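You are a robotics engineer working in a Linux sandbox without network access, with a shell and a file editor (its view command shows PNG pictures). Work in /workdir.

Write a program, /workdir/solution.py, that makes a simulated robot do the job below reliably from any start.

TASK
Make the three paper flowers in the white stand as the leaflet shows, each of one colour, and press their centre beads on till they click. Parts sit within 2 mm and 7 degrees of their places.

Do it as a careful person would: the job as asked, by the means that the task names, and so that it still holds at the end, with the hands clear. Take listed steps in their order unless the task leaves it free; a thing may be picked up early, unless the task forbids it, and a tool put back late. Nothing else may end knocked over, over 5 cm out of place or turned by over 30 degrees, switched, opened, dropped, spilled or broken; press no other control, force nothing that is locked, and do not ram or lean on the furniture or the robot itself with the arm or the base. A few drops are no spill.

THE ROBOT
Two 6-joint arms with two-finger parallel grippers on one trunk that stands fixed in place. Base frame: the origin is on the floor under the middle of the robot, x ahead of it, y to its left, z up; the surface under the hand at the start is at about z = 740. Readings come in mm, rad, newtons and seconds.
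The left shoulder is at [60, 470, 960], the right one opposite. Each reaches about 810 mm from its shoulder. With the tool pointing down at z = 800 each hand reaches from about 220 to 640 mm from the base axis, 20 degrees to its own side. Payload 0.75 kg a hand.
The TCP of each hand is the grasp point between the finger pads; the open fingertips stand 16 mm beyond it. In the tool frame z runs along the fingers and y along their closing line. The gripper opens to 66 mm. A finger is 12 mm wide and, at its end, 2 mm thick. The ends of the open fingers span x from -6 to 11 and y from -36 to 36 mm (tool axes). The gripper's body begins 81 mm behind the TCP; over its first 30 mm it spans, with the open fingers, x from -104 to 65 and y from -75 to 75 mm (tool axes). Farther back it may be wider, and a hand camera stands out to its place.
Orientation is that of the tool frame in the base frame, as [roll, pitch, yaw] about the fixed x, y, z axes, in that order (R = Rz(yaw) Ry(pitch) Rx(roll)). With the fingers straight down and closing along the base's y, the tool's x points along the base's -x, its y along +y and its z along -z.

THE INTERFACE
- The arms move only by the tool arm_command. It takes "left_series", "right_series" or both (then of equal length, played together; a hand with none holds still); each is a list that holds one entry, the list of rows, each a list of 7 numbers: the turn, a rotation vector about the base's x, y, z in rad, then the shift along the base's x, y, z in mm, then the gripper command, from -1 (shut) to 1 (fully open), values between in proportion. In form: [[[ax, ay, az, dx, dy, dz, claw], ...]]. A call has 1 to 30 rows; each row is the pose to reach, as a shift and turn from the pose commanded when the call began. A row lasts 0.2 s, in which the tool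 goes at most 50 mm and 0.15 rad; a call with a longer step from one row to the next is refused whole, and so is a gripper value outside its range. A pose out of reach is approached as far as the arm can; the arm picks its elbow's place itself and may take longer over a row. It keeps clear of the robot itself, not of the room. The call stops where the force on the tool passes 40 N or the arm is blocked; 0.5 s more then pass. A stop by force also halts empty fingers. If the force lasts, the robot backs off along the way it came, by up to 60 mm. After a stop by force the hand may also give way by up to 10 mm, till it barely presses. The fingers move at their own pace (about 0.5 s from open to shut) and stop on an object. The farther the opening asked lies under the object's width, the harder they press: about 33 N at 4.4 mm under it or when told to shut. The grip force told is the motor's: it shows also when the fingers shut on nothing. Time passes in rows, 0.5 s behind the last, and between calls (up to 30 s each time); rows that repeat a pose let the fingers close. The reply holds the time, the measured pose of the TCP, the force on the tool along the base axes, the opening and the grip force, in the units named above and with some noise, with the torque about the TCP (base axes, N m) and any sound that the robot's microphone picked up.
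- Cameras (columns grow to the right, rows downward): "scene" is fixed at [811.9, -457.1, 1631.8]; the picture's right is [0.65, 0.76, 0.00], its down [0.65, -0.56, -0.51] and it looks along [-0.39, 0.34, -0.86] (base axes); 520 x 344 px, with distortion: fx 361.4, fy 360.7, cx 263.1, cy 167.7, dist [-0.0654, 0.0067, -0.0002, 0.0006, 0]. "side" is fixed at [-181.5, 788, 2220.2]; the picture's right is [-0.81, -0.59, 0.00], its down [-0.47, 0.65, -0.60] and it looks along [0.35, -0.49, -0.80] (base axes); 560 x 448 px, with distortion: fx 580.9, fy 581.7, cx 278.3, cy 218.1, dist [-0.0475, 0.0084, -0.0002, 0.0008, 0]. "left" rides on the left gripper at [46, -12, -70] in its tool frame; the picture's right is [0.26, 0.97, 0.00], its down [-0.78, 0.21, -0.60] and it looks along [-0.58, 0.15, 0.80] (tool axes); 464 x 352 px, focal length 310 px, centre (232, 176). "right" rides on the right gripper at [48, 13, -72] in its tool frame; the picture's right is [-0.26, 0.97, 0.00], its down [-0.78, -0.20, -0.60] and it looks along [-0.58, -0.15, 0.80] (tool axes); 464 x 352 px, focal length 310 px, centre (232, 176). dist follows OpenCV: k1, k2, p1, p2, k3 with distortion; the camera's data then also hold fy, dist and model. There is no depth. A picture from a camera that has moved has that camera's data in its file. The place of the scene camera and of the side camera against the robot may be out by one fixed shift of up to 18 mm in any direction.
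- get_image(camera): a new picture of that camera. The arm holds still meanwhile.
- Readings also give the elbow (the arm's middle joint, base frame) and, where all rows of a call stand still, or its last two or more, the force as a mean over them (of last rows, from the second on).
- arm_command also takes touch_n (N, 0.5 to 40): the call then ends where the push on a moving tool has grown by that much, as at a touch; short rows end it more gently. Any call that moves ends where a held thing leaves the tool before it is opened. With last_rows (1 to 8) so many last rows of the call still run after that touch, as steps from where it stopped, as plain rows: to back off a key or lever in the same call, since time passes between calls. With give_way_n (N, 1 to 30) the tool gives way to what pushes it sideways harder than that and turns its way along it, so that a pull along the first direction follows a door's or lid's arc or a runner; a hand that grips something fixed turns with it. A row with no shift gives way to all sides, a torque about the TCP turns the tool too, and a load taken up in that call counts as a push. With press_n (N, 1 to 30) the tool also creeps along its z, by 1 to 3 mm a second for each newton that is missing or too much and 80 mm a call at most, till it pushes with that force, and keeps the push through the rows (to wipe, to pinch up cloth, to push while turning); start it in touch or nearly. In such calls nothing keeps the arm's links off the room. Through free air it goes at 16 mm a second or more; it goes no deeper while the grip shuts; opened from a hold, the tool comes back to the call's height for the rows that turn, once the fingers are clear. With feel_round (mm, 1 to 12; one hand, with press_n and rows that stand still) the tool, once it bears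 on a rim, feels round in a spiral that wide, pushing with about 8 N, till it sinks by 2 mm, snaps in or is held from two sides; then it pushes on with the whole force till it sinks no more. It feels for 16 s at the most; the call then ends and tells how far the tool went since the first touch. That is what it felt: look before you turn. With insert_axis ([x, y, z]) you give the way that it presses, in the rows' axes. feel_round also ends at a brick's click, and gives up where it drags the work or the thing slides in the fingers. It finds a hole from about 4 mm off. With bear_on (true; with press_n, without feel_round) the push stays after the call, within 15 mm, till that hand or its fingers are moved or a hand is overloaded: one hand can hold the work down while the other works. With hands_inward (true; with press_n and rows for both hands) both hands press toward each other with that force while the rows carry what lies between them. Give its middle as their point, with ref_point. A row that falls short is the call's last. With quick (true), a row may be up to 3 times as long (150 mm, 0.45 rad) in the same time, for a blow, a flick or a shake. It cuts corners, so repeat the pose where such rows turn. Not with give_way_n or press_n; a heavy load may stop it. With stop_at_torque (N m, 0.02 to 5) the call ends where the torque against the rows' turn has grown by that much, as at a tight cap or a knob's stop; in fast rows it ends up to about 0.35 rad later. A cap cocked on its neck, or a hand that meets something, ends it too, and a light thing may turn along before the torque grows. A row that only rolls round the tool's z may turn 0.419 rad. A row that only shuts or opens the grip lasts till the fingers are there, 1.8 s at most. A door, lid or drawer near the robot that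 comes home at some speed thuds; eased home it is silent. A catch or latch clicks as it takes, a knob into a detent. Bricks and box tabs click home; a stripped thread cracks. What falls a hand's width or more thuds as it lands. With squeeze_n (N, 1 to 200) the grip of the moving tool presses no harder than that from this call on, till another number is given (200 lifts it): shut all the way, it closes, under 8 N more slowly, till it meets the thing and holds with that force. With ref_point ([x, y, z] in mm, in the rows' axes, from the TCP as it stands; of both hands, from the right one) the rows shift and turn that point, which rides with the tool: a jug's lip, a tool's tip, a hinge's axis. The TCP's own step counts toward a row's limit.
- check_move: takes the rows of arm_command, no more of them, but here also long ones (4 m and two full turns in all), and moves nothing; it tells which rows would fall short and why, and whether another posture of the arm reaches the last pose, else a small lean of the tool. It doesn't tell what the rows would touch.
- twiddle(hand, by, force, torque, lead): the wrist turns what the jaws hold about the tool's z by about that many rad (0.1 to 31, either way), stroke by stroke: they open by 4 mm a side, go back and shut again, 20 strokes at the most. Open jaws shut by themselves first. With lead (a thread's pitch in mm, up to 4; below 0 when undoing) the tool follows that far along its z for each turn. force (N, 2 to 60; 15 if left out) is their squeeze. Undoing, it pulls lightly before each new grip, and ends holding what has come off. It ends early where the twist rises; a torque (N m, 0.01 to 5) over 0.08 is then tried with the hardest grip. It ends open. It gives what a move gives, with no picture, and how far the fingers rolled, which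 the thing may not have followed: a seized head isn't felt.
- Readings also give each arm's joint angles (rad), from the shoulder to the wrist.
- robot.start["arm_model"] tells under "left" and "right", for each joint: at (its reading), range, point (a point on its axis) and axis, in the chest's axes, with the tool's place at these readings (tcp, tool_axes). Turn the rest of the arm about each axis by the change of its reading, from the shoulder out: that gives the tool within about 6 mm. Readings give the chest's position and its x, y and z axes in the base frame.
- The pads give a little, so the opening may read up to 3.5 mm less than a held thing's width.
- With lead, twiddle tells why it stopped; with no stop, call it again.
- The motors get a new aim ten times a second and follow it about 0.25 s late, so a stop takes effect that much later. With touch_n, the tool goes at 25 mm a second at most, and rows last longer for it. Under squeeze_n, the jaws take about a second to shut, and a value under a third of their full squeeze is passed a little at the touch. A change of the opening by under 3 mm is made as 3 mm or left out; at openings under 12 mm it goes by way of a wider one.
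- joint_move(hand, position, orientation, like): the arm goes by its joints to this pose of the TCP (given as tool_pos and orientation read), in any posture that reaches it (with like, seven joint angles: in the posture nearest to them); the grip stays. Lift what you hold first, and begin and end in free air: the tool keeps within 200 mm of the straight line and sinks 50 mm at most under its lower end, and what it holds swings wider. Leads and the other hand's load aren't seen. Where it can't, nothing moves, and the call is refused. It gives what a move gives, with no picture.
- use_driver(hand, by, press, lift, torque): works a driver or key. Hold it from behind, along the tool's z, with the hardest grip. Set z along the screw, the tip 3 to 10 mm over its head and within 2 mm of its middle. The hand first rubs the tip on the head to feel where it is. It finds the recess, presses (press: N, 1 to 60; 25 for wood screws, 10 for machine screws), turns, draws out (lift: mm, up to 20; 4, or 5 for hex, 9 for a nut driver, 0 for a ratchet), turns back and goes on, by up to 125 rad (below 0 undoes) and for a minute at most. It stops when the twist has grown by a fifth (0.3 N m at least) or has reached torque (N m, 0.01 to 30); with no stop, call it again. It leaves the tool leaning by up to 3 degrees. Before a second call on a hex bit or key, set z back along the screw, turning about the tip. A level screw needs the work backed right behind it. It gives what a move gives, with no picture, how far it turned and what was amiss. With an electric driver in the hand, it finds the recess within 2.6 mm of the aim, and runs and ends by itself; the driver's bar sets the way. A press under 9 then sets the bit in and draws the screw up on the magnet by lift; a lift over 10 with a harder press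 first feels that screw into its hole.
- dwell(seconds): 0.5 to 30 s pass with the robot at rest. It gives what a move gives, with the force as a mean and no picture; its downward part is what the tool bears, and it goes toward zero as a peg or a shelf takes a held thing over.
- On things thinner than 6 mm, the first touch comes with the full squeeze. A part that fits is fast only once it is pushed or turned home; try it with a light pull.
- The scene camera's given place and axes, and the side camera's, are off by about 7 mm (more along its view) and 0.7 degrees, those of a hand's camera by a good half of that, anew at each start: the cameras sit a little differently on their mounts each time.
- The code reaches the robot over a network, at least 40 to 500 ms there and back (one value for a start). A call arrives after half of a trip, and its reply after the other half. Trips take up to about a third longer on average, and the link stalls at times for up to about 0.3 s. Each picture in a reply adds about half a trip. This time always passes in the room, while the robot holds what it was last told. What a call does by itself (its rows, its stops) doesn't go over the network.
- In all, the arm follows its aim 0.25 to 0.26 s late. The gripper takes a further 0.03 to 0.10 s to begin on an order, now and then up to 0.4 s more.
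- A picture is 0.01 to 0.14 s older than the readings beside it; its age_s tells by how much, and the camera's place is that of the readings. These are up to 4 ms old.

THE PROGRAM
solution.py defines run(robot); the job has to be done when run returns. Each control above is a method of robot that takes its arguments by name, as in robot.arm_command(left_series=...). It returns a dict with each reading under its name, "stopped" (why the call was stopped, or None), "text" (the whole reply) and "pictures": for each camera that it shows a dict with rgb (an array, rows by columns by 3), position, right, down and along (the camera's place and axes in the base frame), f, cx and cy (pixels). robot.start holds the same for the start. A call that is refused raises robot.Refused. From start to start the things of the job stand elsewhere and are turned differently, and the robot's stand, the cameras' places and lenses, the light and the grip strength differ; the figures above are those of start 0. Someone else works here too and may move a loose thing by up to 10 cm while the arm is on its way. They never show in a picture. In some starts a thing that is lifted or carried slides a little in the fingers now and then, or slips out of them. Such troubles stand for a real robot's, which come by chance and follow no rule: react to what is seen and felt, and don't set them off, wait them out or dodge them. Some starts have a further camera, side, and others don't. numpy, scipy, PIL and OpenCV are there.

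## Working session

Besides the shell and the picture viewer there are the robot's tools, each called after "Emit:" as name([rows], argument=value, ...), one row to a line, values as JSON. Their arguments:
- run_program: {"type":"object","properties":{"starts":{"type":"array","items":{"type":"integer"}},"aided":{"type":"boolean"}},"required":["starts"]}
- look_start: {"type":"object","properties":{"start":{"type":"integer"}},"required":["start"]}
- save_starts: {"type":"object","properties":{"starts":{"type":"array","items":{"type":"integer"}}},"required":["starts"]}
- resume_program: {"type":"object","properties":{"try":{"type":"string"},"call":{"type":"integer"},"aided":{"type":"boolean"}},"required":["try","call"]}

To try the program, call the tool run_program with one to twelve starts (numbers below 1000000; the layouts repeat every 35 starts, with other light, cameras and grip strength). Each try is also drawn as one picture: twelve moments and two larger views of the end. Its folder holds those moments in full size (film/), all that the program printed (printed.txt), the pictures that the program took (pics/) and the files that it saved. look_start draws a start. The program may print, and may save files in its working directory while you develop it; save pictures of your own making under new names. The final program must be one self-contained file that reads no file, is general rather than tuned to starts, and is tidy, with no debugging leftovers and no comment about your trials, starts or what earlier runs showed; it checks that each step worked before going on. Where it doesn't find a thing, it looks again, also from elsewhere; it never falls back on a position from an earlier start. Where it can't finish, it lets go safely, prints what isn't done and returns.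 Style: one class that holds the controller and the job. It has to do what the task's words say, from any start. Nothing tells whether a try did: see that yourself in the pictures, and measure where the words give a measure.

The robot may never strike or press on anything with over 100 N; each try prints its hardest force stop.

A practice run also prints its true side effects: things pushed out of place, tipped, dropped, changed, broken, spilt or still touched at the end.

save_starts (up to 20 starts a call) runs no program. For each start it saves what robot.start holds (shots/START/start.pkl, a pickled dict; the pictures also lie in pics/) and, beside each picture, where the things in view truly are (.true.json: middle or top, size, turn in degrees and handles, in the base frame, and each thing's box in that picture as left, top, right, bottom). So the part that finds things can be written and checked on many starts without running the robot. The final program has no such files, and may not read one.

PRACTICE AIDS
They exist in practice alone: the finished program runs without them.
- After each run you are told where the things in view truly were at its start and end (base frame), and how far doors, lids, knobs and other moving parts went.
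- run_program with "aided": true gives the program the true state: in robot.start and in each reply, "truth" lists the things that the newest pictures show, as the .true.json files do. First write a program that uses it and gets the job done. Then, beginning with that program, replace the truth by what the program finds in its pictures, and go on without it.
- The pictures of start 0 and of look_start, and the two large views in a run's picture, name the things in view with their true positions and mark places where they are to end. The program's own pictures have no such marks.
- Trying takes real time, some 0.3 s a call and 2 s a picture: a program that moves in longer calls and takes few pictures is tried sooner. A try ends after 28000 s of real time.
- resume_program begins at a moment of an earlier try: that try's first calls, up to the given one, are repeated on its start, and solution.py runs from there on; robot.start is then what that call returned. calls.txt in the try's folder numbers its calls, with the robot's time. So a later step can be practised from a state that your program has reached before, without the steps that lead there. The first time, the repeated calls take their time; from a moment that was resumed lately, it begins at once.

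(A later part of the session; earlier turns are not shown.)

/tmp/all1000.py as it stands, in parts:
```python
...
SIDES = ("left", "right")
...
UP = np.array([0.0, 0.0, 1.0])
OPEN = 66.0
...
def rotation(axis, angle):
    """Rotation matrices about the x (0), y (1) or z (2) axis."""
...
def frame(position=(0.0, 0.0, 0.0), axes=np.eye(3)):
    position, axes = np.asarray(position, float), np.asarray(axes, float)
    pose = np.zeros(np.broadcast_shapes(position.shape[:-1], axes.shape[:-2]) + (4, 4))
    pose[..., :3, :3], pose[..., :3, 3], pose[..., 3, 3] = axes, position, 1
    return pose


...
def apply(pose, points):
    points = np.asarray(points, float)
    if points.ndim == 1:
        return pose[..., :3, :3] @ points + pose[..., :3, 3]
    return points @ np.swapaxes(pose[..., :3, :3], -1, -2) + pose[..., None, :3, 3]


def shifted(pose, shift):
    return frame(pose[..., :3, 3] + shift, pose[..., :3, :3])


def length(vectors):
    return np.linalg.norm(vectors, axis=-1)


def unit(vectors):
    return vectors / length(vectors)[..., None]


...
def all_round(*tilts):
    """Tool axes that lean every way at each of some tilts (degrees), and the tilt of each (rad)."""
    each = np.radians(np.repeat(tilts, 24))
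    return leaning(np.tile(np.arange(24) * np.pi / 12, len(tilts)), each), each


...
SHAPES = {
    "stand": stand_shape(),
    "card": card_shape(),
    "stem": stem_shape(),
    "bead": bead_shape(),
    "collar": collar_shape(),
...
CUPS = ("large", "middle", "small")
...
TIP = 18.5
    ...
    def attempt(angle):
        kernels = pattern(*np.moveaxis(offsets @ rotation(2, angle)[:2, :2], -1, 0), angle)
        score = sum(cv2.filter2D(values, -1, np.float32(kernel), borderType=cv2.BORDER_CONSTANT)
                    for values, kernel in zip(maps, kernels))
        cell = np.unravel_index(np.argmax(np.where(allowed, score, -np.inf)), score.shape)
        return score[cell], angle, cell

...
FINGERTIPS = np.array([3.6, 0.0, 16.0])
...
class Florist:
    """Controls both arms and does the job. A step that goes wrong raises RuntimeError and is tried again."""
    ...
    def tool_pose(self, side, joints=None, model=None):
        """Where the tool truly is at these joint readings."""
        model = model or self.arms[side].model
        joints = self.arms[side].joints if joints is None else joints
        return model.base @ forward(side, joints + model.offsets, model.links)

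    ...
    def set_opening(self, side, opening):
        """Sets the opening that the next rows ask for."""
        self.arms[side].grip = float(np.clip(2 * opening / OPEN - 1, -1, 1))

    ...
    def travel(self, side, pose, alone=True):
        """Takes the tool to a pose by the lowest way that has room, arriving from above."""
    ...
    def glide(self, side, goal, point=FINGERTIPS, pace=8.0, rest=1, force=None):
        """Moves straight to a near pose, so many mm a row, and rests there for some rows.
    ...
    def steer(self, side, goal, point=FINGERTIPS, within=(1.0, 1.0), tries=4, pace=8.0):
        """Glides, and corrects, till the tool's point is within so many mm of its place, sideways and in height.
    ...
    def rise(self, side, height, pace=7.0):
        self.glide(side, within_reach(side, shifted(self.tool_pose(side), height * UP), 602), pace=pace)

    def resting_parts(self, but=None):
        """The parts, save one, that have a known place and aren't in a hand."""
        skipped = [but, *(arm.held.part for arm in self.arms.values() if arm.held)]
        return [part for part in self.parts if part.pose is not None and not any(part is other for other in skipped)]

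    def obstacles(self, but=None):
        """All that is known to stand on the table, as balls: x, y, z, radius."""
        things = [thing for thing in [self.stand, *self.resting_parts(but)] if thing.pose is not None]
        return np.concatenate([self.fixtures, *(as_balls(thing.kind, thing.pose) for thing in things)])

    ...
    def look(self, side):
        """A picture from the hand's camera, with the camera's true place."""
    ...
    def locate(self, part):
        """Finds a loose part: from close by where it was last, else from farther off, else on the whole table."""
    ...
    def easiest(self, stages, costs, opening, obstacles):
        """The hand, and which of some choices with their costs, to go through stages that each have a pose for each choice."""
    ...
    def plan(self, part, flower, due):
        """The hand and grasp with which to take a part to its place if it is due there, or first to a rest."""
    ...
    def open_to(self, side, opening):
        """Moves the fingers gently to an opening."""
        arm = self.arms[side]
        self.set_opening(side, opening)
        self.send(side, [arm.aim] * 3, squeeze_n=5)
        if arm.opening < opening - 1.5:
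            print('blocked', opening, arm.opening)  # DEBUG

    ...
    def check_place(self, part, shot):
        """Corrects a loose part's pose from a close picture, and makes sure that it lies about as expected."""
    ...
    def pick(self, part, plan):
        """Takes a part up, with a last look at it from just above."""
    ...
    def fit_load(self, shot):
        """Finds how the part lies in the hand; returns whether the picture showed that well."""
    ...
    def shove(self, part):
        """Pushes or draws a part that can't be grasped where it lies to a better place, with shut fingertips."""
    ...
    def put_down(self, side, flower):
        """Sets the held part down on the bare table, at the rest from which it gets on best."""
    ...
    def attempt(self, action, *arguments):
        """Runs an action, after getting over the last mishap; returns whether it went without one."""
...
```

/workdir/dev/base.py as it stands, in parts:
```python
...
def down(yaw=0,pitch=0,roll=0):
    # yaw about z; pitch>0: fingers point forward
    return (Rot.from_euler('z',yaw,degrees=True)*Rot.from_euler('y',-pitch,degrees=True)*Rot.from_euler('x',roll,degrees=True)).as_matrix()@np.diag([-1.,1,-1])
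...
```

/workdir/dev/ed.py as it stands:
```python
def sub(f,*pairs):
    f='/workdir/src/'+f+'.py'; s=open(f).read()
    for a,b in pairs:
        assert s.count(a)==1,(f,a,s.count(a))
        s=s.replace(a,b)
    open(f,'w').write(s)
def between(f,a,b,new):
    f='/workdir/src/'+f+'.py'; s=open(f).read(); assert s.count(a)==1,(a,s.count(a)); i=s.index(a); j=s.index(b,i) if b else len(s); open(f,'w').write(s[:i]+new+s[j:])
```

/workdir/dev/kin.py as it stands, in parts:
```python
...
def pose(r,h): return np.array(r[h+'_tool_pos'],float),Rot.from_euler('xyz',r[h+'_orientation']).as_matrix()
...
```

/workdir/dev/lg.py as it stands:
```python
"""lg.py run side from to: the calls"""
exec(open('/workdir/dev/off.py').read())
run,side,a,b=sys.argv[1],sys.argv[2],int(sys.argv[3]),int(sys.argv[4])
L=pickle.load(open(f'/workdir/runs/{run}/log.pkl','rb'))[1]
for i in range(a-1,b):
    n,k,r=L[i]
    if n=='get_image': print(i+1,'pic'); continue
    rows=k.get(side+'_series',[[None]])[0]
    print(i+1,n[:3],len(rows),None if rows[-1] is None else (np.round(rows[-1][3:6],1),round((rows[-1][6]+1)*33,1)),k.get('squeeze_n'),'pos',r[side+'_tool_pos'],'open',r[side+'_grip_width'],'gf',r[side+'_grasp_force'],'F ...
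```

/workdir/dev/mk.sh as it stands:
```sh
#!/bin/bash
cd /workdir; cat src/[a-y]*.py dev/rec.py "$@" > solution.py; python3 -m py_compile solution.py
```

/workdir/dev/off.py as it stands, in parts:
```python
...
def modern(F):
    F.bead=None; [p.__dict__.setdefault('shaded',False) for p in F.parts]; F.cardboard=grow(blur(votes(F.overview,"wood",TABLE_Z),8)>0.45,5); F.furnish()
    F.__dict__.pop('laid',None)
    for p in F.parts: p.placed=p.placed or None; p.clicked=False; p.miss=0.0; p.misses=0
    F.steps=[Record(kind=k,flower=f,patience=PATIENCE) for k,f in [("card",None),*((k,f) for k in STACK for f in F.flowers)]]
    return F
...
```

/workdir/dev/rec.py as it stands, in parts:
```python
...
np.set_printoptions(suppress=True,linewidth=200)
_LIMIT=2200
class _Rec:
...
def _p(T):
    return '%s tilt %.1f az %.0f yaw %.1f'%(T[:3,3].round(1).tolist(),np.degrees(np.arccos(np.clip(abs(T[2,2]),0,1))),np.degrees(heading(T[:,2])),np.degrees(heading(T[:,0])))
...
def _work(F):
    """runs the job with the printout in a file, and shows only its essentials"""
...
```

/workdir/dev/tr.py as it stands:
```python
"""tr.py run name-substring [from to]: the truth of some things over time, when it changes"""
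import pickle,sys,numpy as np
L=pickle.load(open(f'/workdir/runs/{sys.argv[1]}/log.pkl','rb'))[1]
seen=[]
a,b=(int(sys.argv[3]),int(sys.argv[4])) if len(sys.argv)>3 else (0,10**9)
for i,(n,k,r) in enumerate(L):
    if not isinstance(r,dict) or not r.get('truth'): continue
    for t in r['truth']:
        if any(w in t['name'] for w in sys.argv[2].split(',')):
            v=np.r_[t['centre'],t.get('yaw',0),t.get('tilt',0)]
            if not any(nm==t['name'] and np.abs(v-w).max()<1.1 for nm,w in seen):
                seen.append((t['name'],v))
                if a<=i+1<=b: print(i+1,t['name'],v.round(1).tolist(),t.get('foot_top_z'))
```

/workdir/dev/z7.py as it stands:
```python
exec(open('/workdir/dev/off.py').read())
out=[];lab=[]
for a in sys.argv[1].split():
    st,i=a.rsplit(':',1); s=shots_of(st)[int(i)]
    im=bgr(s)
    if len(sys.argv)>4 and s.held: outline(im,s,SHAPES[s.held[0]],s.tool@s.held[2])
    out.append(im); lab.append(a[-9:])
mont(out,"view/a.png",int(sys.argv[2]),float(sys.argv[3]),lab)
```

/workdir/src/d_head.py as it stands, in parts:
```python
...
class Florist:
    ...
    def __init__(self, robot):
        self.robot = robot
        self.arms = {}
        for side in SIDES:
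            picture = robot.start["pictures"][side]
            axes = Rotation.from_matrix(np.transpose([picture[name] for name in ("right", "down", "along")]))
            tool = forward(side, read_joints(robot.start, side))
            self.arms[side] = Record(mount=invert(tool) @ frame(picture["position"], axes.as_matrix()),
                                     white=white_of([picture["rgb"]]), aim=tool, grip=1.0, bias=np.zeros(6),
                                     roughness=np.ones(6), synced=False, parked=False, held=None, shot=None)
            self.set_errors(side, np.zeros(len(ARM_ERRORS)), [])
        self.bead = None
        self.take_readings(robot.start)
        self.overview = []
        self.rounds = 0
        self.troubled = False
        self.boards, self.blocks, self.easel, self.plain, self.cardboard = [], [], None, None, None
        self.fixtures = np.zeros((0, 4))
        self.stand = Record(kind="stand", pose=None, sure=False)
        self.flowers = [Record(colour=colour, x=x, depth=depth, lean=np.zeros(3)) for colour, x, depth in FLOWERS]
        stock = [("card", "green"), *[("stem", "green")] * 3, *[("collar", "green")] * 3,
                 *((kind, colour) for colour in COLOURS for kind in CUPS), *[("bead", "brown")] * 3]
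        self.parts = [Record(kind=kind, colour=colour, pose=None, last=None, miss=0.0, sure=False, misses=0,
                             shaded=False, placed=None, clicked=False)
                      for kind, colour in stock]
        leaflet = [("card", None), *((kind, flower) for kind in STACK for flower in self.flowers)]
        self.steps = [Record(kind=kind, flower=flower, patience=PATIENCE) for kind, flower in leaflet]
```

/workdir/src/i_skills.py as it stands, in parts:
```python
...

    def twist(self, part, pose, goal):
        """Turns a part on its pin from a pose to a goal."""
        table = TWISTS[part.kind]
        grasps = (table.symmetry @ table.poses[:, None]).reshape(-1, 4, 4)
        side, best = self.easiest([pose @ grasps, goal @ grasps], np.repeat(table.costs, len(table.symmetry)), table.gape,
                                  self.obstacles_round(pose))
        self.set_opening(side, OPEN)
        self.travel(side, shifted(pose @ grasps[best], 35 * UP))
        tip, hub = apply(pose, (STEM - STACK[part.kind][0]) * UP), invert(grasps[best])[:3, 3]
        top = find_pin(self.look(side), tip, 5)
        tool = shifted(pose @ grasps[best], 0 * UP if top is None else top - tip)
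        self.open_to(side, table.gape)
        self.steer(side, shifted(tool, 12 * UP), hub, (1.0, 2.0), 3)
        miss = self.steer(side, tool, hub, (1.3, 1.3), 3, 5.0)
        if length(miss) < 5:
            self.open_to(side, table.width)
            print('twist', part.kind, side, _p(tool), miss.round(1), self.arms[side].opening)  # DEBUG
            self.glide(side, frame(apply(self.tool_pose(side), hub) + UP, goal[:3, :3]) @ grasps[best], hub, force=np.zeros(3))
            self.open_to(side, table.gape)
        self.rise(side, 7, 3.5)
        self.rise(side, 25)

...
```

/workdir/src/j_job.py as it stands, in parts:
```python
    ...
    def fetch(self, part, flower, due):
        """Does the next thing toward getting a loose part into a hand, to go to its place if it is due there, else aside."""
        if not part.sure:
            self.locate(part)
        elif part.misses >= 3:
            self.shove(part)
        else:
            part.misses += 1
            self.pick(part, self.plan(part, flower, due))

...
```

```bash
cd /workdir; python3 - <<'E'
exec(open('/workdir/dev/ed.py').read())
sub('d_head',('''shaded=False, placed=None, clicked=False)''','''shaded=False, pried=False, placed=None, clicked=False)'''))
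sub('i_skills',('''    def twist(self, part, pose, goal):''','''    def jamming_peg(self, part):
        """The place of a board's peg that sticks up between a cup's petals, or None."""
        if part.kind not in CUPS or part.pose[2, 2] < 0.95:
            return None
        peg = self.fixtures[np.argmin(length(self.fixtures[:, :3] - part.pose[:3, 3])), :3]
        radius = length(peg - part.pose[:3, 3])
        return peg if radius > 7 and np.interp(radius, *SHAPES[part.kind].profile) < 4 else None

    def pry(self, part, peg):
        """Levers a cup off a peg that it is jammed on by bearing on its far rim, which also keeps the board down."""
        shape, (axes, tilts) = SHAPES[part.kind], all_round(0, 10, 20)
        away, tips = unit((part.pose[:3, 3] - peg) * [1, 1, 0]), np.array([FINGERTIPS[0], 0, TIP])
        offsets = frame((shape.radius - 1) * away + shape.height * UP, axes) @ frame(-tips)
        side, best = self.easiest([shifted(offsets, part.pose[:3, 3])], 6 * tilts + 8 * np.abs(axes[..., 1] @ away), 12,
                                  self.obstacles(but=part))
        self.set_opening(side, OPEN)
        self.travel(side, shifted(offsets[best], part.pose[:3, 3] + 50 * UP))
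        self.check_place(part, self.look(side))
        tool, part.sure, part.pried = shifted(offsets[best], part.pose[:3, 3]), False, True
        self.open_to(side, 12)
        self.steer(side, shifted(tool, 5 * UP), tips, (1.3, 2.0), 3)
        for force in (0, 2, 4, 7):
            self.glide(side, shifted(tool, -5 * UP), tips, 2.5, force=-force * UP)
            print('pry', force, _p(tool), (apply(self.tool_pose(side), tips) - apply(tool, tips)).round(1), self.reply[side + '_ft_force'])  # DEBUG
            if apply(self.tool_pose(side), tips)[2] < apply(tool, tips)[2] - 4:
                break
        self.glide(side, shifted(tool, 5 * UP), tips, 2.5, force=np.zeros(3))
        self.rise(side, 30)

    def twist(self, part, pose, goal):'''))
sub('j_job',('''        elif part.misses >= 3:
            self.shove(part)
''','''        elif not part.pried and self.jamming_peg(part) is not None:
            self.pry(part, self.jamming_peg(part))
        elif part.misses >= 3:
            self.shove(part)
'''))
E
sed -i "s/\[p.__dict__.setdefault('shaded',False) for p in F.parts\]/[(p.__dict__.setdefault('shaded',False),p.__dict__.setdefault('pried',False)) for p in F.parts]/" dev/off.py
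cat > dev/e17.py <<'E'

def run(robot):
    F=Florist(_Rec(robot))
    def truth(kind,pose):
        T=[t for t in F.robot.log[-1][2].get('truth',[]) if kind in t['name']]
        T=sorted(T,key=lambda t:length(np.array(t['centre'][:2])-pose[:2,3]))[:1]
        return [(t['centre'],t['yaw'],t['tilt']) for t in T]
    def jam():
        for p in F.resting_parts():
            if F.jamming_peg(p) is not None:
                print('A jam',p.kind,p.colour,_p(p.pose))
                F.pry(p,F.jamming_peg(p)); F.look(F.side()); print('A pried',truth(p.kind,p.pose))
                fl=next(f for f in F.flowers if f.colour==p.colour)
                F.locate(p); print('located',_p(p.pose)); plan=F.plan(p,fl,True); F.pick(p,plan); print('A picked',truth(p.kind,p.pose))
                F.rise(plan.side,50); F.fit_load(F.look(plan.side)); print('A high',truth(p.kind,p.pose)); F.put_down(plan.side,fl)
    def tw(kind,deg):
        P=[p for p in F.resting_parts() if p.kind==kind and length(F.fixtures[:,:3]-p.pose[:3,3]).min()<6]
        if not P: return
        p=P[0]; F.locate(p); t0=truth(kind,p.pose); pose=p.pose
        F.twist(p,pose,pose@frame(axes=rotation(2,np.radians(deg)))); F.open_to(F.side(),60); F.look(F.side())
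        print('A twist',kind,deg,t0,truth(kind,pose))
    F.side=lambda:next(s for s in SIDES if not F.arms[s].parked)
    def work():
        F.attempt(F.survey); F.attempt(jam)
        k=int(robot.start['left_tool_pos'][0]*10)
        F.attempt(tw,'small',(20,-12,-25)[k%3]); F.attempt(tw,'middle',(-20,10,26)[k%3])
        del F.side,F.work
    F.work=work
    _work(F)
E
sed -i 's/_LIMIT=2200/_LIMIT=2500/' dev/rec.py; dev/mk.sh dev/e17.py
```

```text
(no output)
```

Emit:
run_program(starts=[78,81,113,116,148,151], aided=true)

```text
start 78: the program ran to its end; ended at 249 s after 115 calls; force stops 0; side effects: none; picture: runs/034_start78/film.png
truly, at the start (base frame, mm): white flower stand middle [497.0, -19.0, 763.0], turned 70.0 degrees; moss card middle [382.0, -300.0, 757.0], turned -90.0 degrees; flower stem middle [585.0, -385.0, 811.0], turned -90.0 degrees; leaf collar middle [637.0, -299.0, 749.0], turned -20.0 degrees; large petal cup middle [387.0, 171.0, 755.0], turned -103.0 degrees; middle petal cup middle [380.0, 358.0, 754.0], turned -90.0 degrees; small petal cup middle [635.0, 164.0, 751.0], turned -92.0 degrees; flower stem middle [515.0, -385.0, 811.0], turned -90.0 degrees; leaf collar middle [516.0, -257.0, 752.0], turned -105.0 degrees; large petal cup middle [738.0, 305.0, 746.0], turned 156.0 degrees; middle petal cup middle [505.0, 141.0, 754.0], turned -39.0 degrees; small petal cup middle [402.0, 250.0, 754.0], turned -45.0 degrees; flower stem middle [445.0, -385.0, 811.0], turned -90.0 degrees; leaf collar middle [374.0, -135.0, 744.0], turned 25.0 degrees; large petal cup middle [340.0, 66.0, 746.0], turned -151.0 degrees; middle petal cup middle [578.0, 250.0, 754.0], turned -51.0 degrees
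truly, at the end (base frame, mm): white flower stand middle [497.0, -19.0, 763.0], turned 70.0 degrees; moss card middle [382.0, -300.0, 757.0], turned -90.0 degrees; flower stem middle [585.0, -385.0, 811.0], turned -90.0 degrees; leaf collar middle [637.0, -299.0, 749.0], turned -20.0 degrees; large petal cup middle [396.0, 490.0, 746.0], turned -59.0 degrees; middle petal cup middle [380.0, 359.0, 754.0], turned -90.0 degrees; small petal cup middle [635.0, 164.0, 751.0], turned -93.0 degrees; flower stem middle [515.0, -385.0, 811.0], turned -90.0 degrees; leaf collar middle [516.0, -257.0, 752.0], turned -105.0 degrees; large petal cup middle [738.0, 305.0, 746.0], turned 156.0 degrees; middle petal cup middle [505.0, 142.0, 754.0], turned -39.0 degrees; small petal cup middle [402.0, 253.0, 754.0], turned -50.0 degrees; flower stem middle [445.0, -385.0, 811.0], turned -90.0 degrees; leaf collar middle [374.0, -135.0, 744.0], turned 25.0 degrees; large petal cup middle [340.0, 66.0, 746.0], turned -151.0 degrees; middle petal cup middle [578.0, 251.0, 754.0], turned -59.0 degrees
A picked [([384.0, 168.0, 791.0], -107.0, 9)]
A high [([382.0, 170.0, 840.0], -107.0, 9)]
A twist small -12 [([402.0, 250.0, 754.0], -45.0, 0)] [([402.0, 252.0, 754.0], -50.0, 0)]
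A twist middle 10 [([578.0, 251.0, 754.0], -51.0, 0)] [([578.0, 251.0, 754.0], -59.0, 0)]
calls 115 pics 35 clock 249.0 real s 450 cpu 68 MB 372

start 81: the program ran to its end; ended at 231 s after 107 calls; force stops 0; side effects: none; picture: runs/034_start81/film.png
truly, at the start (base frame, mm): white flower stand middle [412.0, 3.0, 763.0], turned -172.0 degrees; moss card middle [339.0, -253.0, 757.0], turned -89.0 degrees; flower stem middle [543.0, -335.0, 811.0], turned -89.0 degrees; leaf collar middle [581.0, -248.0, 752.0], turned -158.0 degrees; large petal cup middle [440.0, 300.0, 754.0], turned -90.0 degrees; middle petal cup middle [331.0, 412.0, 754.0], turned 55.0 degrees; small petal cup middle [563.0, 390.0, 754.0], turned -5.0 degrees; flower stem middle [473.0, -336.0, 811.0], turned -89.0 degrees; leaf collar middle [458.0, -238.0, 752.0], turned -137.0 degrees; large petal cup middle [621.0, 254.0, 746.0], turned 164.0 degrees; middle petal cup middle [413.0, 239.0, 754.0], turned 177.0 degrees; small petal cup middle [352.0, 300.0, 754.0], turned -45.0 degrees; flower stem middle [403.0, -337.0, 811.0], turned -89.0 degrees; leaf collar middle [456.0, -120.0, 749.0], turned -179.0 degrees; large petal cup middle [337.0, 215.0, 755.0], turned -77.0 degrees; middle petal cup middle [528.0, 300.0, 754.0], turned -51.0 degrees
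truly, at the end (base frame, mm): white flower stand middle [412.0, 3.0, 763.0], turned -172.0 degrees; moss card middle [339.0, -253.0, 757.0], turned -89.0 degrees; flower stem middle [543.0, -335.0, 811.0], turned -89.0 degrees; leaf collar middle [581.0, -248.0, 752.0], turned -158.0 degrees; large petal cup middle [429.0, 300.0, 754.0], turned -90.0 degrees; middle petal cup middle [321.0, 412.0, 754.0], turned 55.0 degrees; small petal cup middle [553.0, 390.0, 754.0], turned -5.0 degrees; flower stem middle [473.0, -336.0, 811.0], turned -89.0 degrees; leaf collar middle [458.0, -238.0, 752.0], turned -137.0 degrees; large petal cup middle [621.0, 254.0, 746.0], turned 164.0 degrees; middle petal cup middle [402.0, 242.0, 754.0], turned 176.0 degrees; small petal cup middle [341.0, 300.0, 754.0], turned -52.0 degrees; flower stem middle [403.0, -337.0, 811.0], turned -89.0 degrees; leaf collar middle [456.0, -120.0, 749.0], turned -179.0 degrees; large petal cup middle [434.0, 495.0, 746.0], turned -90.0 degrees; middle petal cup middle [516.0, 300.0, 754.0], turned -41.0 degrees
A picked [([334.0, 218.0, 784.0], -77.0, 9)]
A high [([334.0, 218.0, 834.0], -77.0, 19)]
A twist small -12 [([348.0, 302.0, 754.0], -46.0, 0)] [([346.0, 299.0, 754.0], -53.0, 0)]
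A twist middle 10 [([522.0, 299.0, 754.0], -51.0, 0)] [([516.0, 300.0, 754.0], -41.0, 0)]
calls 107 pics 35 clock 230.1 real s 466 cpu 73 MB 372

start 113: the program ran to its end; ended at 219 s after 109 calls; force stops 0; side effects: none; picture: runs/034_start113/film.png
truly, at the start (base frame, mm): white flower stand middle [497.0, -19.0, 763.0], turned 70.0 degrees; moss card middle [382.0, -300.0, 757.0], turned -90.0 degrees; flower stem middle [585.0, -385.0, 811.0], turned -90.0 degrees; leaf collar middle [637.0, -299.0, 749.0], turned -20.0 degrees; large petal cup middle [387.0, 171.0, 755.0], turned -103.0 degrees; middle petal cup middle [380.0, 358.0, 754.0], turned -90.0 degrees; small petal cup middle [635.0, 164.0, 751.0], turned -92.0 degrees; flower stem middle [515.0, -385.0, 811.0], turned -90.0 degrees; leaf collar middle [516.0, -257.0, 752.0], turned -105.0 degrees; large petal cup middle [738.0, 305.0, 746.0], turned 156.0 degrees; middle petal cup middle [505.0, 141.0, 754.0], turned -39.0 degrees; small petal cup middle [402.0, 250.0, 754.0], turned -45.0 degrees; flower stem middle [445.0, -385.0, 811.0], turned -90.0 degrees; leaf collar middle [374.0, -135.0, 744.0], turned 25.0 degrees; large petal cup middle [340.0, 66.0, 746.0], turned -151.0 degrees; middle petal cup middle [578.0, 250.0, 754.0], turned -51.0 degrees
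truly, at the end (base frame, mm): white flower stand middle [497.0, -19.0, 763.0], turned 70.0 degrees; moss card middle [382.0, -300.0, 757.0], turned -90.0 degrees; flower stem middle [585.0, -385.0, 811.0], turned -90.0 degrees; leaf collar middle [637.0, -299.0, 749.0], turned -20.0 degrees; large petal cup middle [377.0, 174.0, 755.0], turned -95.0 degrees; middle petal cup middle [378.0, 363.0, 754.0], turned -92.0 degrees; small petal cup middle [689.0, 187.0, 746.0], turned -135.0 degrees; flower stem middle [515.0, -385.0, 811.0], turned -90.0 degrees; leaf collar middle [516.0, -257.0, 752.0], turned -105.0 degrees; large petal cup middle [738.0, 305.0, 746.0], turned 156.0 degrees; middle petal cup middle [501.0, 148.0, 754.0], turned -39.0 degrees; small petal cup middle [397.0, 254.0, 754.0], turned -40.0 degrees; flower stem middle [445.0, -385.0, 811.0], turned -90.0 degrees; leaf collar middle [374.0, -135.0, 744.0], turned 25.0 degrees; large petal cup middle [340.0, 66.0, 746.0], turned -151.0 degrees; middle petal cup middle [560.0, 247.0, 786.0], turned -73.0 degrees
Trouble: the left arm stopped (stopped in row 9 (left hand): the held thing left the tool; the commanded pose 
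A large cup has left the hand.
A twist small 20 [([399.0, 253.0, 754.0], -46.0, 0)] [([397.0, 254.0, 754.0], -40.0, 0)]
A twist middle -20 [([573.0, 250.0, 754.0], -53.0, 0)] [([560.0, 247.0, 786.0], -73.0, 5)]
calls 109 pics 34 clock 219.2 real s 404 cpu 55 MB 276

start 116: the program ran to its end; ended at 230 s after 114 calls; force stops 0; side effects: none; picture: runs/034_start116/film.png
truly, at the start (base frame, mm): white flower stand middle [412.0, 3.0, 763.0], turned -172.0 degrees; moss card middle [339.0, -253.0, 757.0], turned -89.0 degrees; flower stem middle [543.0, -335.0, 811.0], turned -89.0 degrees; leaf collar middle [581.0, -249.0, 752.0], turned -158.0 degrees; large petal cup middle [440.0, 300.0, 754.0], turned -90.0 degrees; middle petal cup middle [331.0, 412.0, 754.0], turned 55.0 degrees; small petal cup middle [563.0, 390.0, 754.0], turned -5.0 degrees; flower stem middle [473.0, -336.0, 811.0], turned -89.0 degrees; leaf collar middle [458.0, -238.0, 752.0], turned -137.0 degrees; large petal cup middle [621.0, 253.0, 746.0], turned 164.0 degrees; middle petal cup middle [413.0, 239.0, 754.0], turned 177.0 degrees; small petal cup middle [352.0, 300.0, 754.0], turned -45.0 degrees; flower stem middle [403.0, -337.0, 811.0], turned -89.0 degrees; leaf collar middle [456.0, -120.0, 749.0], turned -179.0 degrees; large petal cup middle [337.0, 215.0, 755.0], turned -77.0 degrees; middle petal cup middle [528.0, 300.0, 754.0], turned -51.0 degrees
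truly, at the end (base frame, mm): white flower stand middle [412.0, 3.0, 763.0], turned -172.0 degrees; moss card middle [339.0, -253.0, 757.0], turned -89.0 degrees; flower stem middle [543.0, -335.0, 811.0], turned -89.0 degrees; leaf collar middle [581.0, -249.0, 752.0], turned -158.0 degrees; large petal cup middle [430.0, 295.0, 754.0], turned -91.0 degrees; middle petal cup middle [324.0, 409.0, 754.0], turned 53.0 degrees; small petal cup middle [557.0, 383.0, 754.0], turned -6.0 degrees; flower stem middle [473.0, -336.0, 811.0], turned -89.0 degrees; leaf collar middle [458.0, -238.0, 752.0], turned -137.0 degrees; large petal cup middle [621.0, 253.0, 746.0], turned 164.0 degrees; middle petal cup middle [404.0, 239.0, 754.0], turned 175.0 degrees; small petal cup middle [342.0, 297.0, 754.0], turned -57.0 degrees; flower stem middle [403.0, -337.0, 811.0], turned -89.0 degrees; leaf collar middle [456.0, -120.0, 749.0], turned -179.0 degrees; large petal cup middle [372.0, 113.0, 746.0], turned 180.0 degrees; middle petal cup middle [518.0, 290.0, 754.0], turned -26.0 degrees
A picked [([335.0, 217.0, 785.0], -76.0, 13)]
A high [([335.0, 219.0, 832.0], -76.0, 32)]
A twist small -25 [([341.0, 298.0, 754.0], -45.0, 0)] [([342.0, 298.0, 754.0], -57.0, 0)]
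A twist middle 26 [([516.0, 293.0, 754.0], -52.0, 0)] [([518.0, 290.0, 754.0], -26.0, 0)]
calls 114 pics 35 clock 229.6 real s 448 cpu 72 MB 372

start 148: the program ran to its end; ended at 258 s after 112 calls; force stops 0; side effects: none; picture: runs/034_start148/film.png
truly, at the start (base frame, mm): white flower stand middle [497.0, -19.0, 763.0], turned 70.0 degrees; moss card middle [382.0, -300.0, 757.0], turned -90.0 degrees; flower stem middle [585.0, -385.0, 811.0], turned -90.0 degrees; leaf collar middle [637.0, -299.0, 749.0], turned -20.0 degrees; large petal cup middle [387.0, 171.0, 755.0], turned -103.0 degrees; middle petal cup middle [380.0, 358.0, 754.0], turned -90.0 degrees; small petal cup middle [635.0, 164.0, 751.0], turned -92.0 degrees; flower stem middle [515.0, -385.0, 811.0], turned -90.0 degrees; leaf collar middle [516.0, -257.0, 752.0], turned -105.0 degrees; large petal cup middle [738.0, 305.0, 746.0], turned 156.0 degrees; middle petal cup middle [505.0, 141.0, 754.0], turned -39.0 degrees; small petal cup middle [402.0, 250.0, 754.0], turned -45.0 degrees; flower stem middle [445.0, -385.0, 811.0], turned -90.0 degrees; leaf collar middle [374.0, -135.0, 744.0], turned 25.0 degrees; large petal cup middle [340.0, 66.0, 746.0], turned -151.0 degrees; middle petal cup middle [578.0, 250.0, 754.0], turned -51.0 degrees
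truly, at the end (base frame, mm): white flower stand middle [497.0, -19.0, 763.0], turned 70.0 degrees; moss card middle [382.0, -300.0, 757.0], turned -90.0 degrees; flower stem middle [585.0, -385.0, 811.0], turned -90.0 degrees; leaf collar middle [637.0, -299.0, 749.0], turned -20.0 degrees; large petal cup middle [386.0, 490.0, 746.0], turned -120.0 degrees; middle petal cup middle [382.0, 361.0, 754.0], turned -90.0 degrees; small petal cup middle [638.0, 165.0, 750.0], turned -94.0 degrees; flower stem middle [515.0, -385.0, 811.0], turned -90.0 degrees; leaf collar middle [516.0, -257.0, 752.0], turned -105.0 degrees; large petal cup middle [738.0, 305.0, 746.0], turned 156.0 degrees; middle petal cup middle [506.0, 143.0, 754.0], turned -39.0 degrees; small petal cup middle [404.0, 253.0, 754.0], turned -46.0 degrees; flower stem middle [445.0, -385.0, 811.0], turned -90.0 degrees; leaf collar middle [374.0, -135.0, 744.0], turned 25.0 degrees; large petal cup middle [340.0, 66.0, 746.0], turned -151.0 degrees; middle petal cup middle [580.0, 253.0, 754.0], turned -62.0 degrees
A picked [([386.0, 172.0, 789.0], -102.0, 9)]
A high [([385.0, 172.0, 838.0], -103.0, 8)]
A twist small 20 [([402.0, 250.0, 754.0], -45.0, 0)] [([400.0, 253.0, 754.0], -46.0, 0)]
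A twist middle -20 [([576.0, 251.0, 754.0], -52.0, 0)] [([580.0, 253.0, 754.0], -62.0, 0)]
calls 112 pics 35 clock 257.3 real s 479 cpu 68 MB 342

start 151: the program ran to its end; ended at 240 s after 113 calls; force stops 0; side effects: none; picture: runs/034_start151/film.png
truly, at the start (base frame, mm): white flower stand middle [412.0, 3.0, 763.0], turned -172.0 degrees; moss card middle [339.0, -253.0, 757.0], turned -89.0 degrees; flower stem middle [543.0, -335.0, 811.0], turned -89.0 degrees; leaf collar middle [581.0, -249.0, 752.0], turned -158.0 degrees; large petal cup middle [440.0, 300.0, 754.0], turned -90.0 degrees; middle petal cup middle [331.0, 412.0, 754.0], turned 55.0 degrees; small petal cup middle [563.0, 390.0, 754.0], turned -5.0 degrees; flower stem middle [473.0, -336.0, 811.0], turned -89.0 degrees; leaf collar middle [458.0, -238.0, 752.0], turned -137.0 degrees; large petal cup middle [621.0, 253.0, 746.0], turned 164.0 degrees; middle petal cup middle [413.0, 239.0, 754.0], turned 177.0 degrees; small petal cup middle [352.0, 300.0, 754.0], turned -45.0 degrees; flower stem middle [403.0, -337.0, 811.0], turned -89.0 degrees; leaf collar middle [456.0, -120.0, 749.0], turned -179.0 degrees; large petal cup middle [337.0, 215.0, 755.0], turned -77.0 degrees; middle petal cup middle [528.0, 300.0, 754.0], turned -51.0 degrees
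truly, at the end (base frame, mm): white flower stand middle [412.0, 3.0, 763.0], turned -172.0 degrees; moss card middle [339.0, -253.0, 757.0], turned -89.0 degrees; flower stem middle [543.0, -335.0, 811.0], turned -89.0 degrees; leaf collar middle [581.0, -249.0, 752.0], turned -158.0 degrees; large petal cup middle [430.0, 293.0, 754.0], turned -89.0 degrees; middle petal cup middle [322.0, 406.0, 754.0], turned 55.0 degrees; small petal cup middle [555.0, 385.0, 754.0], turned -5.0 degrees; flower stem middle [473.0, -336.0, 811.0], turned -89.0 degrees; leaf collar middle [458.0, -238.0, 752.0], turned -137.0 degrees; large petal cup middle [621.0, 253.0, 746.0], turned 164.0 degrees; middle petal cup middle [405.0, 236.0, 754.0], turned 176.0 degrees; small petal cup middle [341.0, 292.0, 754.0], turned -56.0 degrees; flower stem middle [403.0, -337.0, 811.0], turned -89.0 degrees; leaf collar middle [456.0, -120.0, 749.0], turned -179.0 degrees; large petal cup middle [385.0, 112.0, 746.0], turned 180.0 degrees; middle petal cup middle [519.0, 292.0, 754.0], turned -39.0 degrees
A picked [([336.0, 218.0, 784.0], -77.0, 14)]
A high [([336.0, 220.0, 831.0], -77.0, 32)]
A twist small -12 [([344.0, 296.0, 754.0], -45.0, 0)] [([340.0, 292.0, 754.0], -55.0, 0)]
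A twist middle 10 [([516.0, 294.0, 754.0], -51.0, 0)] [([519.0, 292.0, 754.0], -39.0, 0)]
calls 113 pics 35 clock 239.4 real s 482 cpu 73 MB 372
```

```bash
cd /workdir; for s in 78 81 113 116 148 151; do echo "-- $s"; grep -h "^pry\|^A pried\|^twist\|^load\|^located" runs/034_start$s/trace.txt | cut -c1-140; done; python3 dev/z7.py "$(for s in 78 81 113 116; do for k in 21 24 25 26; do echo -n "034_start$s:$k "; done; done)" 4 0.75
```

```text
-- 78
pry 0 [368.4, 167.5, 779.5] tilt 0.0 az 0 yaw 165.0 [-0.6  0.1 -2.8] [-2.3, 0.3, 5.4]
pry 2 [368.4, 167.5, 779.5] tilt 0.0 az 0 yaw 165.0 [-0.7 -0.2 -3.2] [-0.8, 1.0, 7.7]
pry 4 [368.4, 167.5, 779.5] tilt 0.0 az 0 yaw 165.0 [-1.  -0.6 -3.8] [-1.2, 1.6, 8.0]
pry 7 [368.4, 167.5, 779.5] tilt 0.0 az 0 yaw 165.0 [ -3.1   0.6 -10. ] [-1.8, 1.5, 1.5]
A pried [([385.0, 170.0, 756.0], -105.0, 11)]
located [391.6, 164.2, 748.6] tilt 10.0 az -177 yaw -165.5
load large moved [-1.1 -0.4  0. ] turn [ 0.1  0.  -0.6] miss 0.041 shown 0.92 54.7
load large moved [-0.  0.  0.] turn [-0. -0.  0.] miss 0.028 shown 0.92 54.7
twist small left [416.6, 245.9, 771.7] tilt 30.0 az -165 yaw -165.1 [-0.7  0.3 -0.5] 26.7
twist middle left [576.8, 242.4, 773.9] tilt 20.0 az 9 yaw 9.0 [0.3 0.3 0.8] 39.1
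-- 81
pry 0 [308.4, 209.5, 779.5] tilt 0.0 az 0 yaw -165.0 [ 2.5 -2.3 -3.4] [-2.6, 2.1, 2.8]
pry 2 [308.4, 209.5, 779.5] tilt 0.0 az 0 yaw -165.0 [ 1.6 -2.2 -3.4] [4.6, -3.9, 0.8]
pry 4 [308.4, 209.5, 779.5] tilt 0.0 az 0 yaw -165.0 [ 1.5 -1.5 -4.1] [3.5, -4.7, 2.9]
A pried [([337.0, 215.0, 755.0], -77.0, 4)]
located [329.9, 214.4, 748.0] tilt 0.0 az 0 yaw -77.1
load large moved [-2.1  0.1 -0.1] turn [-0.9  8.2  0.5] miss 0.011 shown 0.92 55.4
load large moved [-2.1 -0.4  0.2] turn [-2.   9.7  0.4] miss 0.013 shown 0.93 55.4
twist small left [348.6, 294.0, 771.7] tilt 30.0 az 134 yaw 134.1 [0.9 0.1 0.3] 25.5
twist middle left [520.3, 307.6, 772.7] tilt 30.0 az -112 yaw -112.0 [-0.9 -0.7  1.3] 39.0
-- 113
pry 0 [368.6, 169.7, 779.5] tilt 0.0 az 0 yaw 165.0 [-0.1 -1.  -3.4] [-1.7, 2.3, 3.8]
pry 2 [368.6, 169.7, 779.5] tilt 0.0 az 0 yaw 165.0 [-0.4 -1.3 -4.2] [2.3, -3.4, 4.9]
A pried [([387.0, 172.0, 755.0], -104.0, 5)]
located [390.5, 166.3, 748.0] tilt 0.0 az 0 yaw 76.1
load large moved [-0.5 -1.3 -0. ] turn [-0.   0.  -1.1] miss 0.023 shown 0.91 55.4
twist small left [413.0, 249.6, 771.7] tilt 30.0 az -166 yaw -165.6 [ 1.1  0.4 -0.4] 26.5
twist middle left [574.4, 250.6, 773.9] tilt 20.0 az -53 yaw -53.0 [ 0.6 -0.5  0.2] 39.1
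-- 116
pry 0 [308.3, 209.5, 779.5] tilt 0.0 az 0 yaw -165.0 [ 0.9  0.1 -4. ] [-3.0, 4.1, 4.2]
A pried [([337.0, 215.0, 755.0], -77.0, 3)]
located [330.5, 214.7, 748.0] tilt 0.0 az 0 yaw -17.2
load large moved [-2.4  0.2 -0.5] turn [-1.2 12.6  2. ] miss 0.015 shown 0.93 55.6
load large moved [-3.4 -0.6 -0.1] turn [-2.9 18.4  1.5] miss 0.022 shown 0.94 55.4
twist small left [341.4, 291.4, 771.7] tilt 30.0 az 135 yaw 134.6 [-0.2  0.4  0.2] 26.5
twist middle left [517.8, 294.1, 773.9] tilt 20.0 az -173 yaw -172.5 [-0.1  0.6 -0.9] 39.0
-- 148
pry 0 [368.5, 169.6, 779.5] tilt 0.0 az 0 yaw 165.0 [-0.6 -1.1 -2.6] [-3.6, 2.9, 7.1]
pry 2 [368.5, 169.6, 779.5] tilt 0.0 az 0 yaw 165.0 [-0.9 -1.5 -3.3] [-6.7, 2.8, 8.5]
pry 4 [368.5, 169.6, 779.5] tilt 0.0 az 0 yaw 165.0 [-1.1 -1.5 -4.3] [2.6, -3.0, 5.3]
A pried [([386.0, 171.0, 756.0], -103.0, 9)]
located [389.5, 165.4, 748.0] tilt 0.0 az 0 yaw 136.6
load large moved [ 2.8 -0.3  0.9] turn [ 0.4 -9.8 -0. ] miss 0.011 shown 0.92 54.0
load large moved [-0. -0.  0.] turn [ 0. -0. -0.] miss 0.011 shown 0.92 54.0
twist small left [415.7, 246.9, 771.7] tilt 30.0 az -165 yaw -164.7 [ 0.8 -0.2 -0.1] 27.0
twist middle left [578.3, 250.8, 773.9] tilt 20.0 az -51 yaw -51.0 [ 0.6  0.9 -0.7] 38.9
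-- 151
pry 0 [308.7, 208.1, 779.5] tilt 0.0 az 0 yaw -165.0 [ 1.8 -2.2 -3.4] [-0.6, 0.0, 5.7]
pry 2 [308.7, 208.1, 779.5] tilt 0.0 az 0 yaw -165.0 [-0.7  0.4 -3.3] [-1.9, 2.8, 0.8]
pry 4 [308.7, 208.1, 779.5] tilt 0.0 az 0 yaw -165.0 [-0.5  0.2 -3.3] [-2.4, 1.2, 1.0]
pry 7 [308.7, 208.1, 779.5] tilt 0.0 az 0 yaw -165.0 [-0.  -0.4 -4. ] [2.8, -3.8, 4.5]
A pried [([337.0, 215.0, 755.0], -77.0, 3)]
located [330.0, 214.4, 748.0] tilt 0.0 az 0 yaw -17.2
load large moved [-3.1 -0.1  0.3] turn [-3.6 12.3  0.1] miss 0.010 shown 0.93 55.5
load large moved [-2.9 -0.5 -1. ] turn [-3.7 16.3  0.5] miss 0.012 shown 0.94 55.2
twist small left [346.0, 288.5, 771.7] tilt 30.0 az 135 yaw 135.0 [-0.4  0.2 -0.3] 27.2
twist middle left [514.2, 300.9, 772.7] tilt 30.0 az -111 yaw -111.4 [-0.3  0.6 -0.3] 34.0
```

View /workdir/view/a.png

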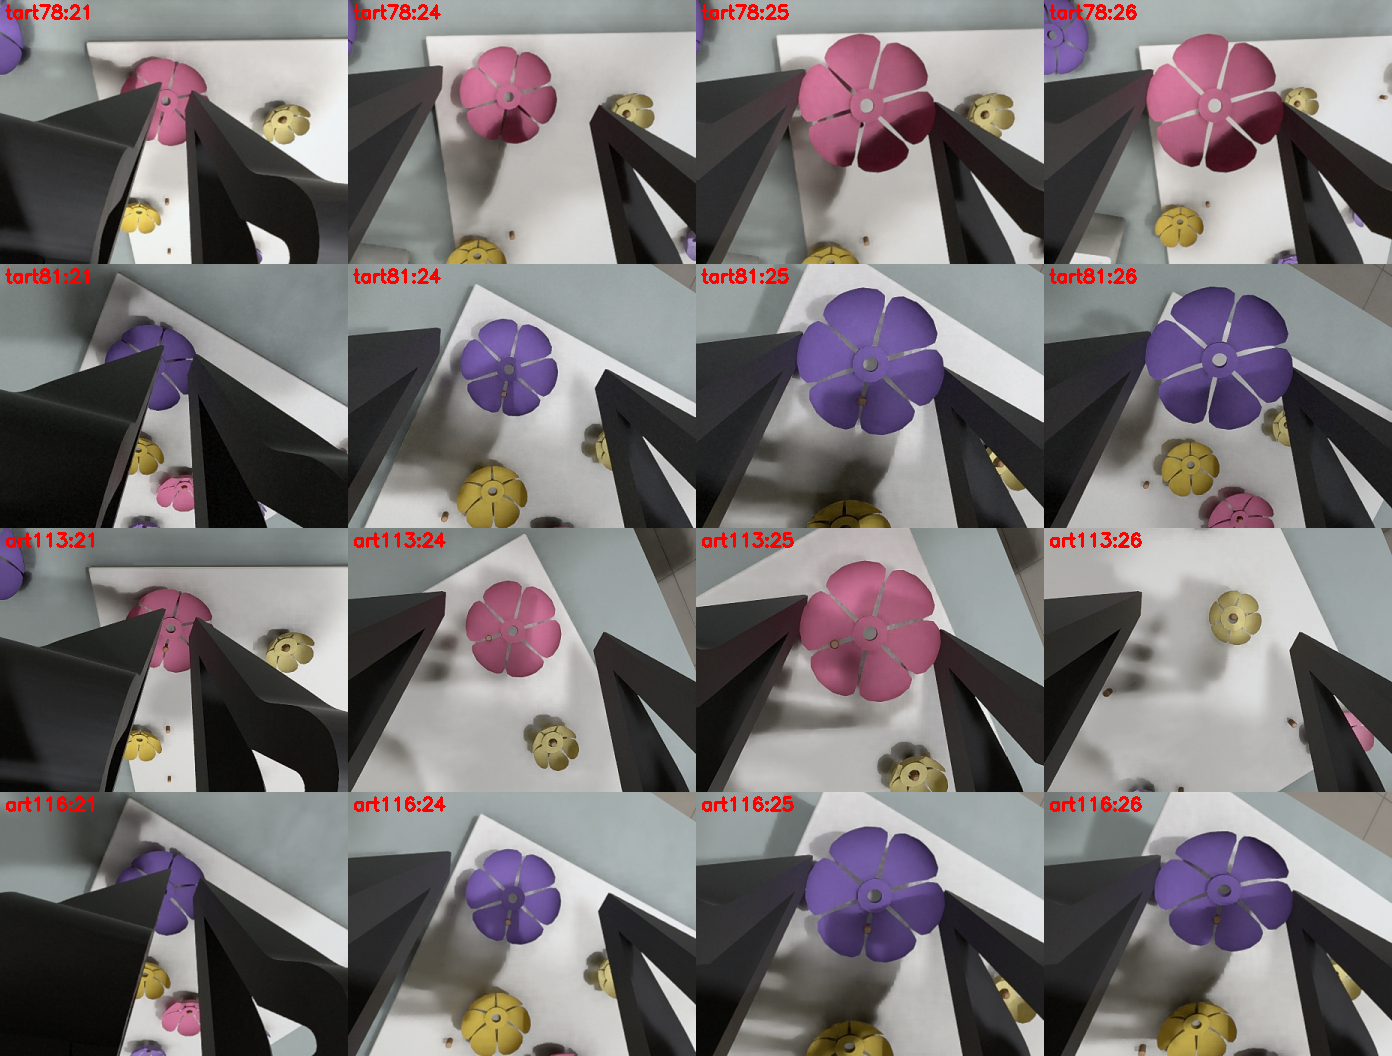

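```bash
cd /workdir; python3 dev/lg.py 034_start113 left 98 109 | cut -c1-130; python3 dev/tr.py 034_start113 middle 90 110;  python3 dev/lg.py 034_start151 left 104 113 | cut -c1-130; python3 dev/z7.py "034_start113:32 034_start113:33 034_start151:33 034_start151:34" 4 0.75; sed -n 128,142p src/b_shapes.py
```

```text
98 arm 17 (array([  6.8,   5.4, -44.6]), 66.0) None pos [563.1, 248.4, 801.3] open 66.0 gf 0.0 F [0.6, -0.7, 1.3]
99 pic
100 arm 3 (array([0., 0., 0.]), 23.0) 5 pos [561.3, 248.4, 798.1] open 24.2 gf 0.1 F [0.1, -0.6, 1.6]
101 arm 4 (array([  6. ,  -1.8, -18.1]), 23.0) None pos [564.1, 247.5, 777.7] open 24.2 gf 0.0 F [-5.6, 1.5, 1.2]
102 arm 4 (array([ -2.3,  -4.1, -13. ]), 23.0) None pos [564.3, 246.9, 765.6] open 24.2 gf 0.1 F [-3.6, 1.3, 1.9]
103 arm 3 (array([0., 0., 0.]), 39.0) 5 pos [564.8, 246.9, 765.4] open 39.1 gf 0.1 F [-3.8, 2.3, 1.3]
104 arm 6 (array([4.1, 7.3, 0.1]), 39.0) None pos [566.4, 250.0, 764.6] open 39.1 gf 0.1 F [-7.2, 2.4, 1.5]
105 arm 3 (array([0., 0., 0.]), 23.0) 5 pos [566.6, 250.2, 764.7] open 36.6 gf 6.9 F [-7.0, 1.3, 2.6]
106 arm 4 (array([ 0.6, -2.5, 19.2]), 23.0) None pos [564.7, 250.7, 769.3] open 36.6 gf 7.1 F [1.7, 0.0, -3.4]
107 arm 5 (array([-2.5, -0.9, 23.4]), 23.0) None pos [563.8, 250.9, 792.4] open 36.6 gf 6.5 F [0.2, -0.2, -2.9]
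108 arm 3 (array([0., 0., 0.]), 60.0) 5 pos [564.2, 250.7, 793.0] open 59.6 gf 0.1 F [0.4, 0.3, -3.1]
109 pic
103 middle petal cup [572.0, 250.0, 755.0, -51.0, 6.0] [746.0, 765.0]
104 middle petal cup [573.0, 251.0, 757.0, -72.0, 5.0] [748.0, 766.0]
106 middle petal cup [572.0, 251.0, 762.0, -72.0, 6.0] [752.0, 771.0]
107 middle petal cup [570.0, 250.0, 785.0, -73.0, 6.0] [776.0, 795.0]
108 middle petal cup [560.0, 247.0, 786.0, -73.0, 5.0] [777.0, 795.0]
104 arm 3 (array([0., 0., 0.]), 23.0) 5 pos [516.2, 300.9, 801.5] open 24.0 gf 0.1 F [-4.9, 0.1, 1.4]
105 arm 4 (array([  6.5,   1.7, -19.3]), 23.0) None pos [520.0, 301.9, 782.5] open 24.0 gf 0.2 F [-6.6, 0.3, 2.0]
106 arm 4 (array([ -0.5,  -2.3, -13.2]), 23.0) None pos [520.4, 302.3, 769.0] open 24.0 gf 0.0 F [-5.1, 1.2, 1.9]
107 arm 3 (array([0., 0., 0.]), 39.0) 5 pos [522.2, 301.4, 768.8] open 34.0 gf 0.1 F [0.2, 0.7, 2.7]
108 arm 4 (array([ 0.4,  2.9, 10.8]), 39.0) None pos [520.5, 302.5, 769.7] open 34.0 gf 0.0 F [7.1, -0.5, -2.4]
109 arm 3 (array([0., 0., 0.]), 23.0) 5 pos [520.2, 303.6, 769.3] open 22.5 gf 0.0 F [3.8, -0.8, -4.0]
110 arm 4 (array([ 0.1, -1.4,  7.9]), 23.0) None pos [520.5, 303.6, 776.9] open 22.5 gf 0.0 F [4.8, -1.4, -3.5]
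111 arm 5 (array([-1.9,  0.2, 24.4]), 23.0) None pos [520.7, 302.9, 801.9] open 22.5 gf 0.1 F [6.1, -1.3, -3.6]
112 arm 3 (array([0., 0., 0.]), 60.0) 5 pos [520.1, 303.1, 801.9] open 60.5 gf 0.1 F [5.6, 0.0, -2.3]
113 pic

def as_balls(kind, pose):
    return moved_balls(pose, SHAPES[kind].balls)


def lies_over(pose, half, points, margin=0.0):
    """Whether points lie over a level rectangle with some half lengths."""
    return (np.abs(apply(invert(pose), points)[..., :2]) < np.add(half, margin)).all(-1)


def outline_of(part):
    """Points that enclose a part, with a margin."""
    body = as_balls(part.kind, part.pose)
    return (body[:, None, :3] + (body[:, None, 3:] + 2) * box_corners(*[(-1, 1)] * 3)).reshape(-1, 3)
```

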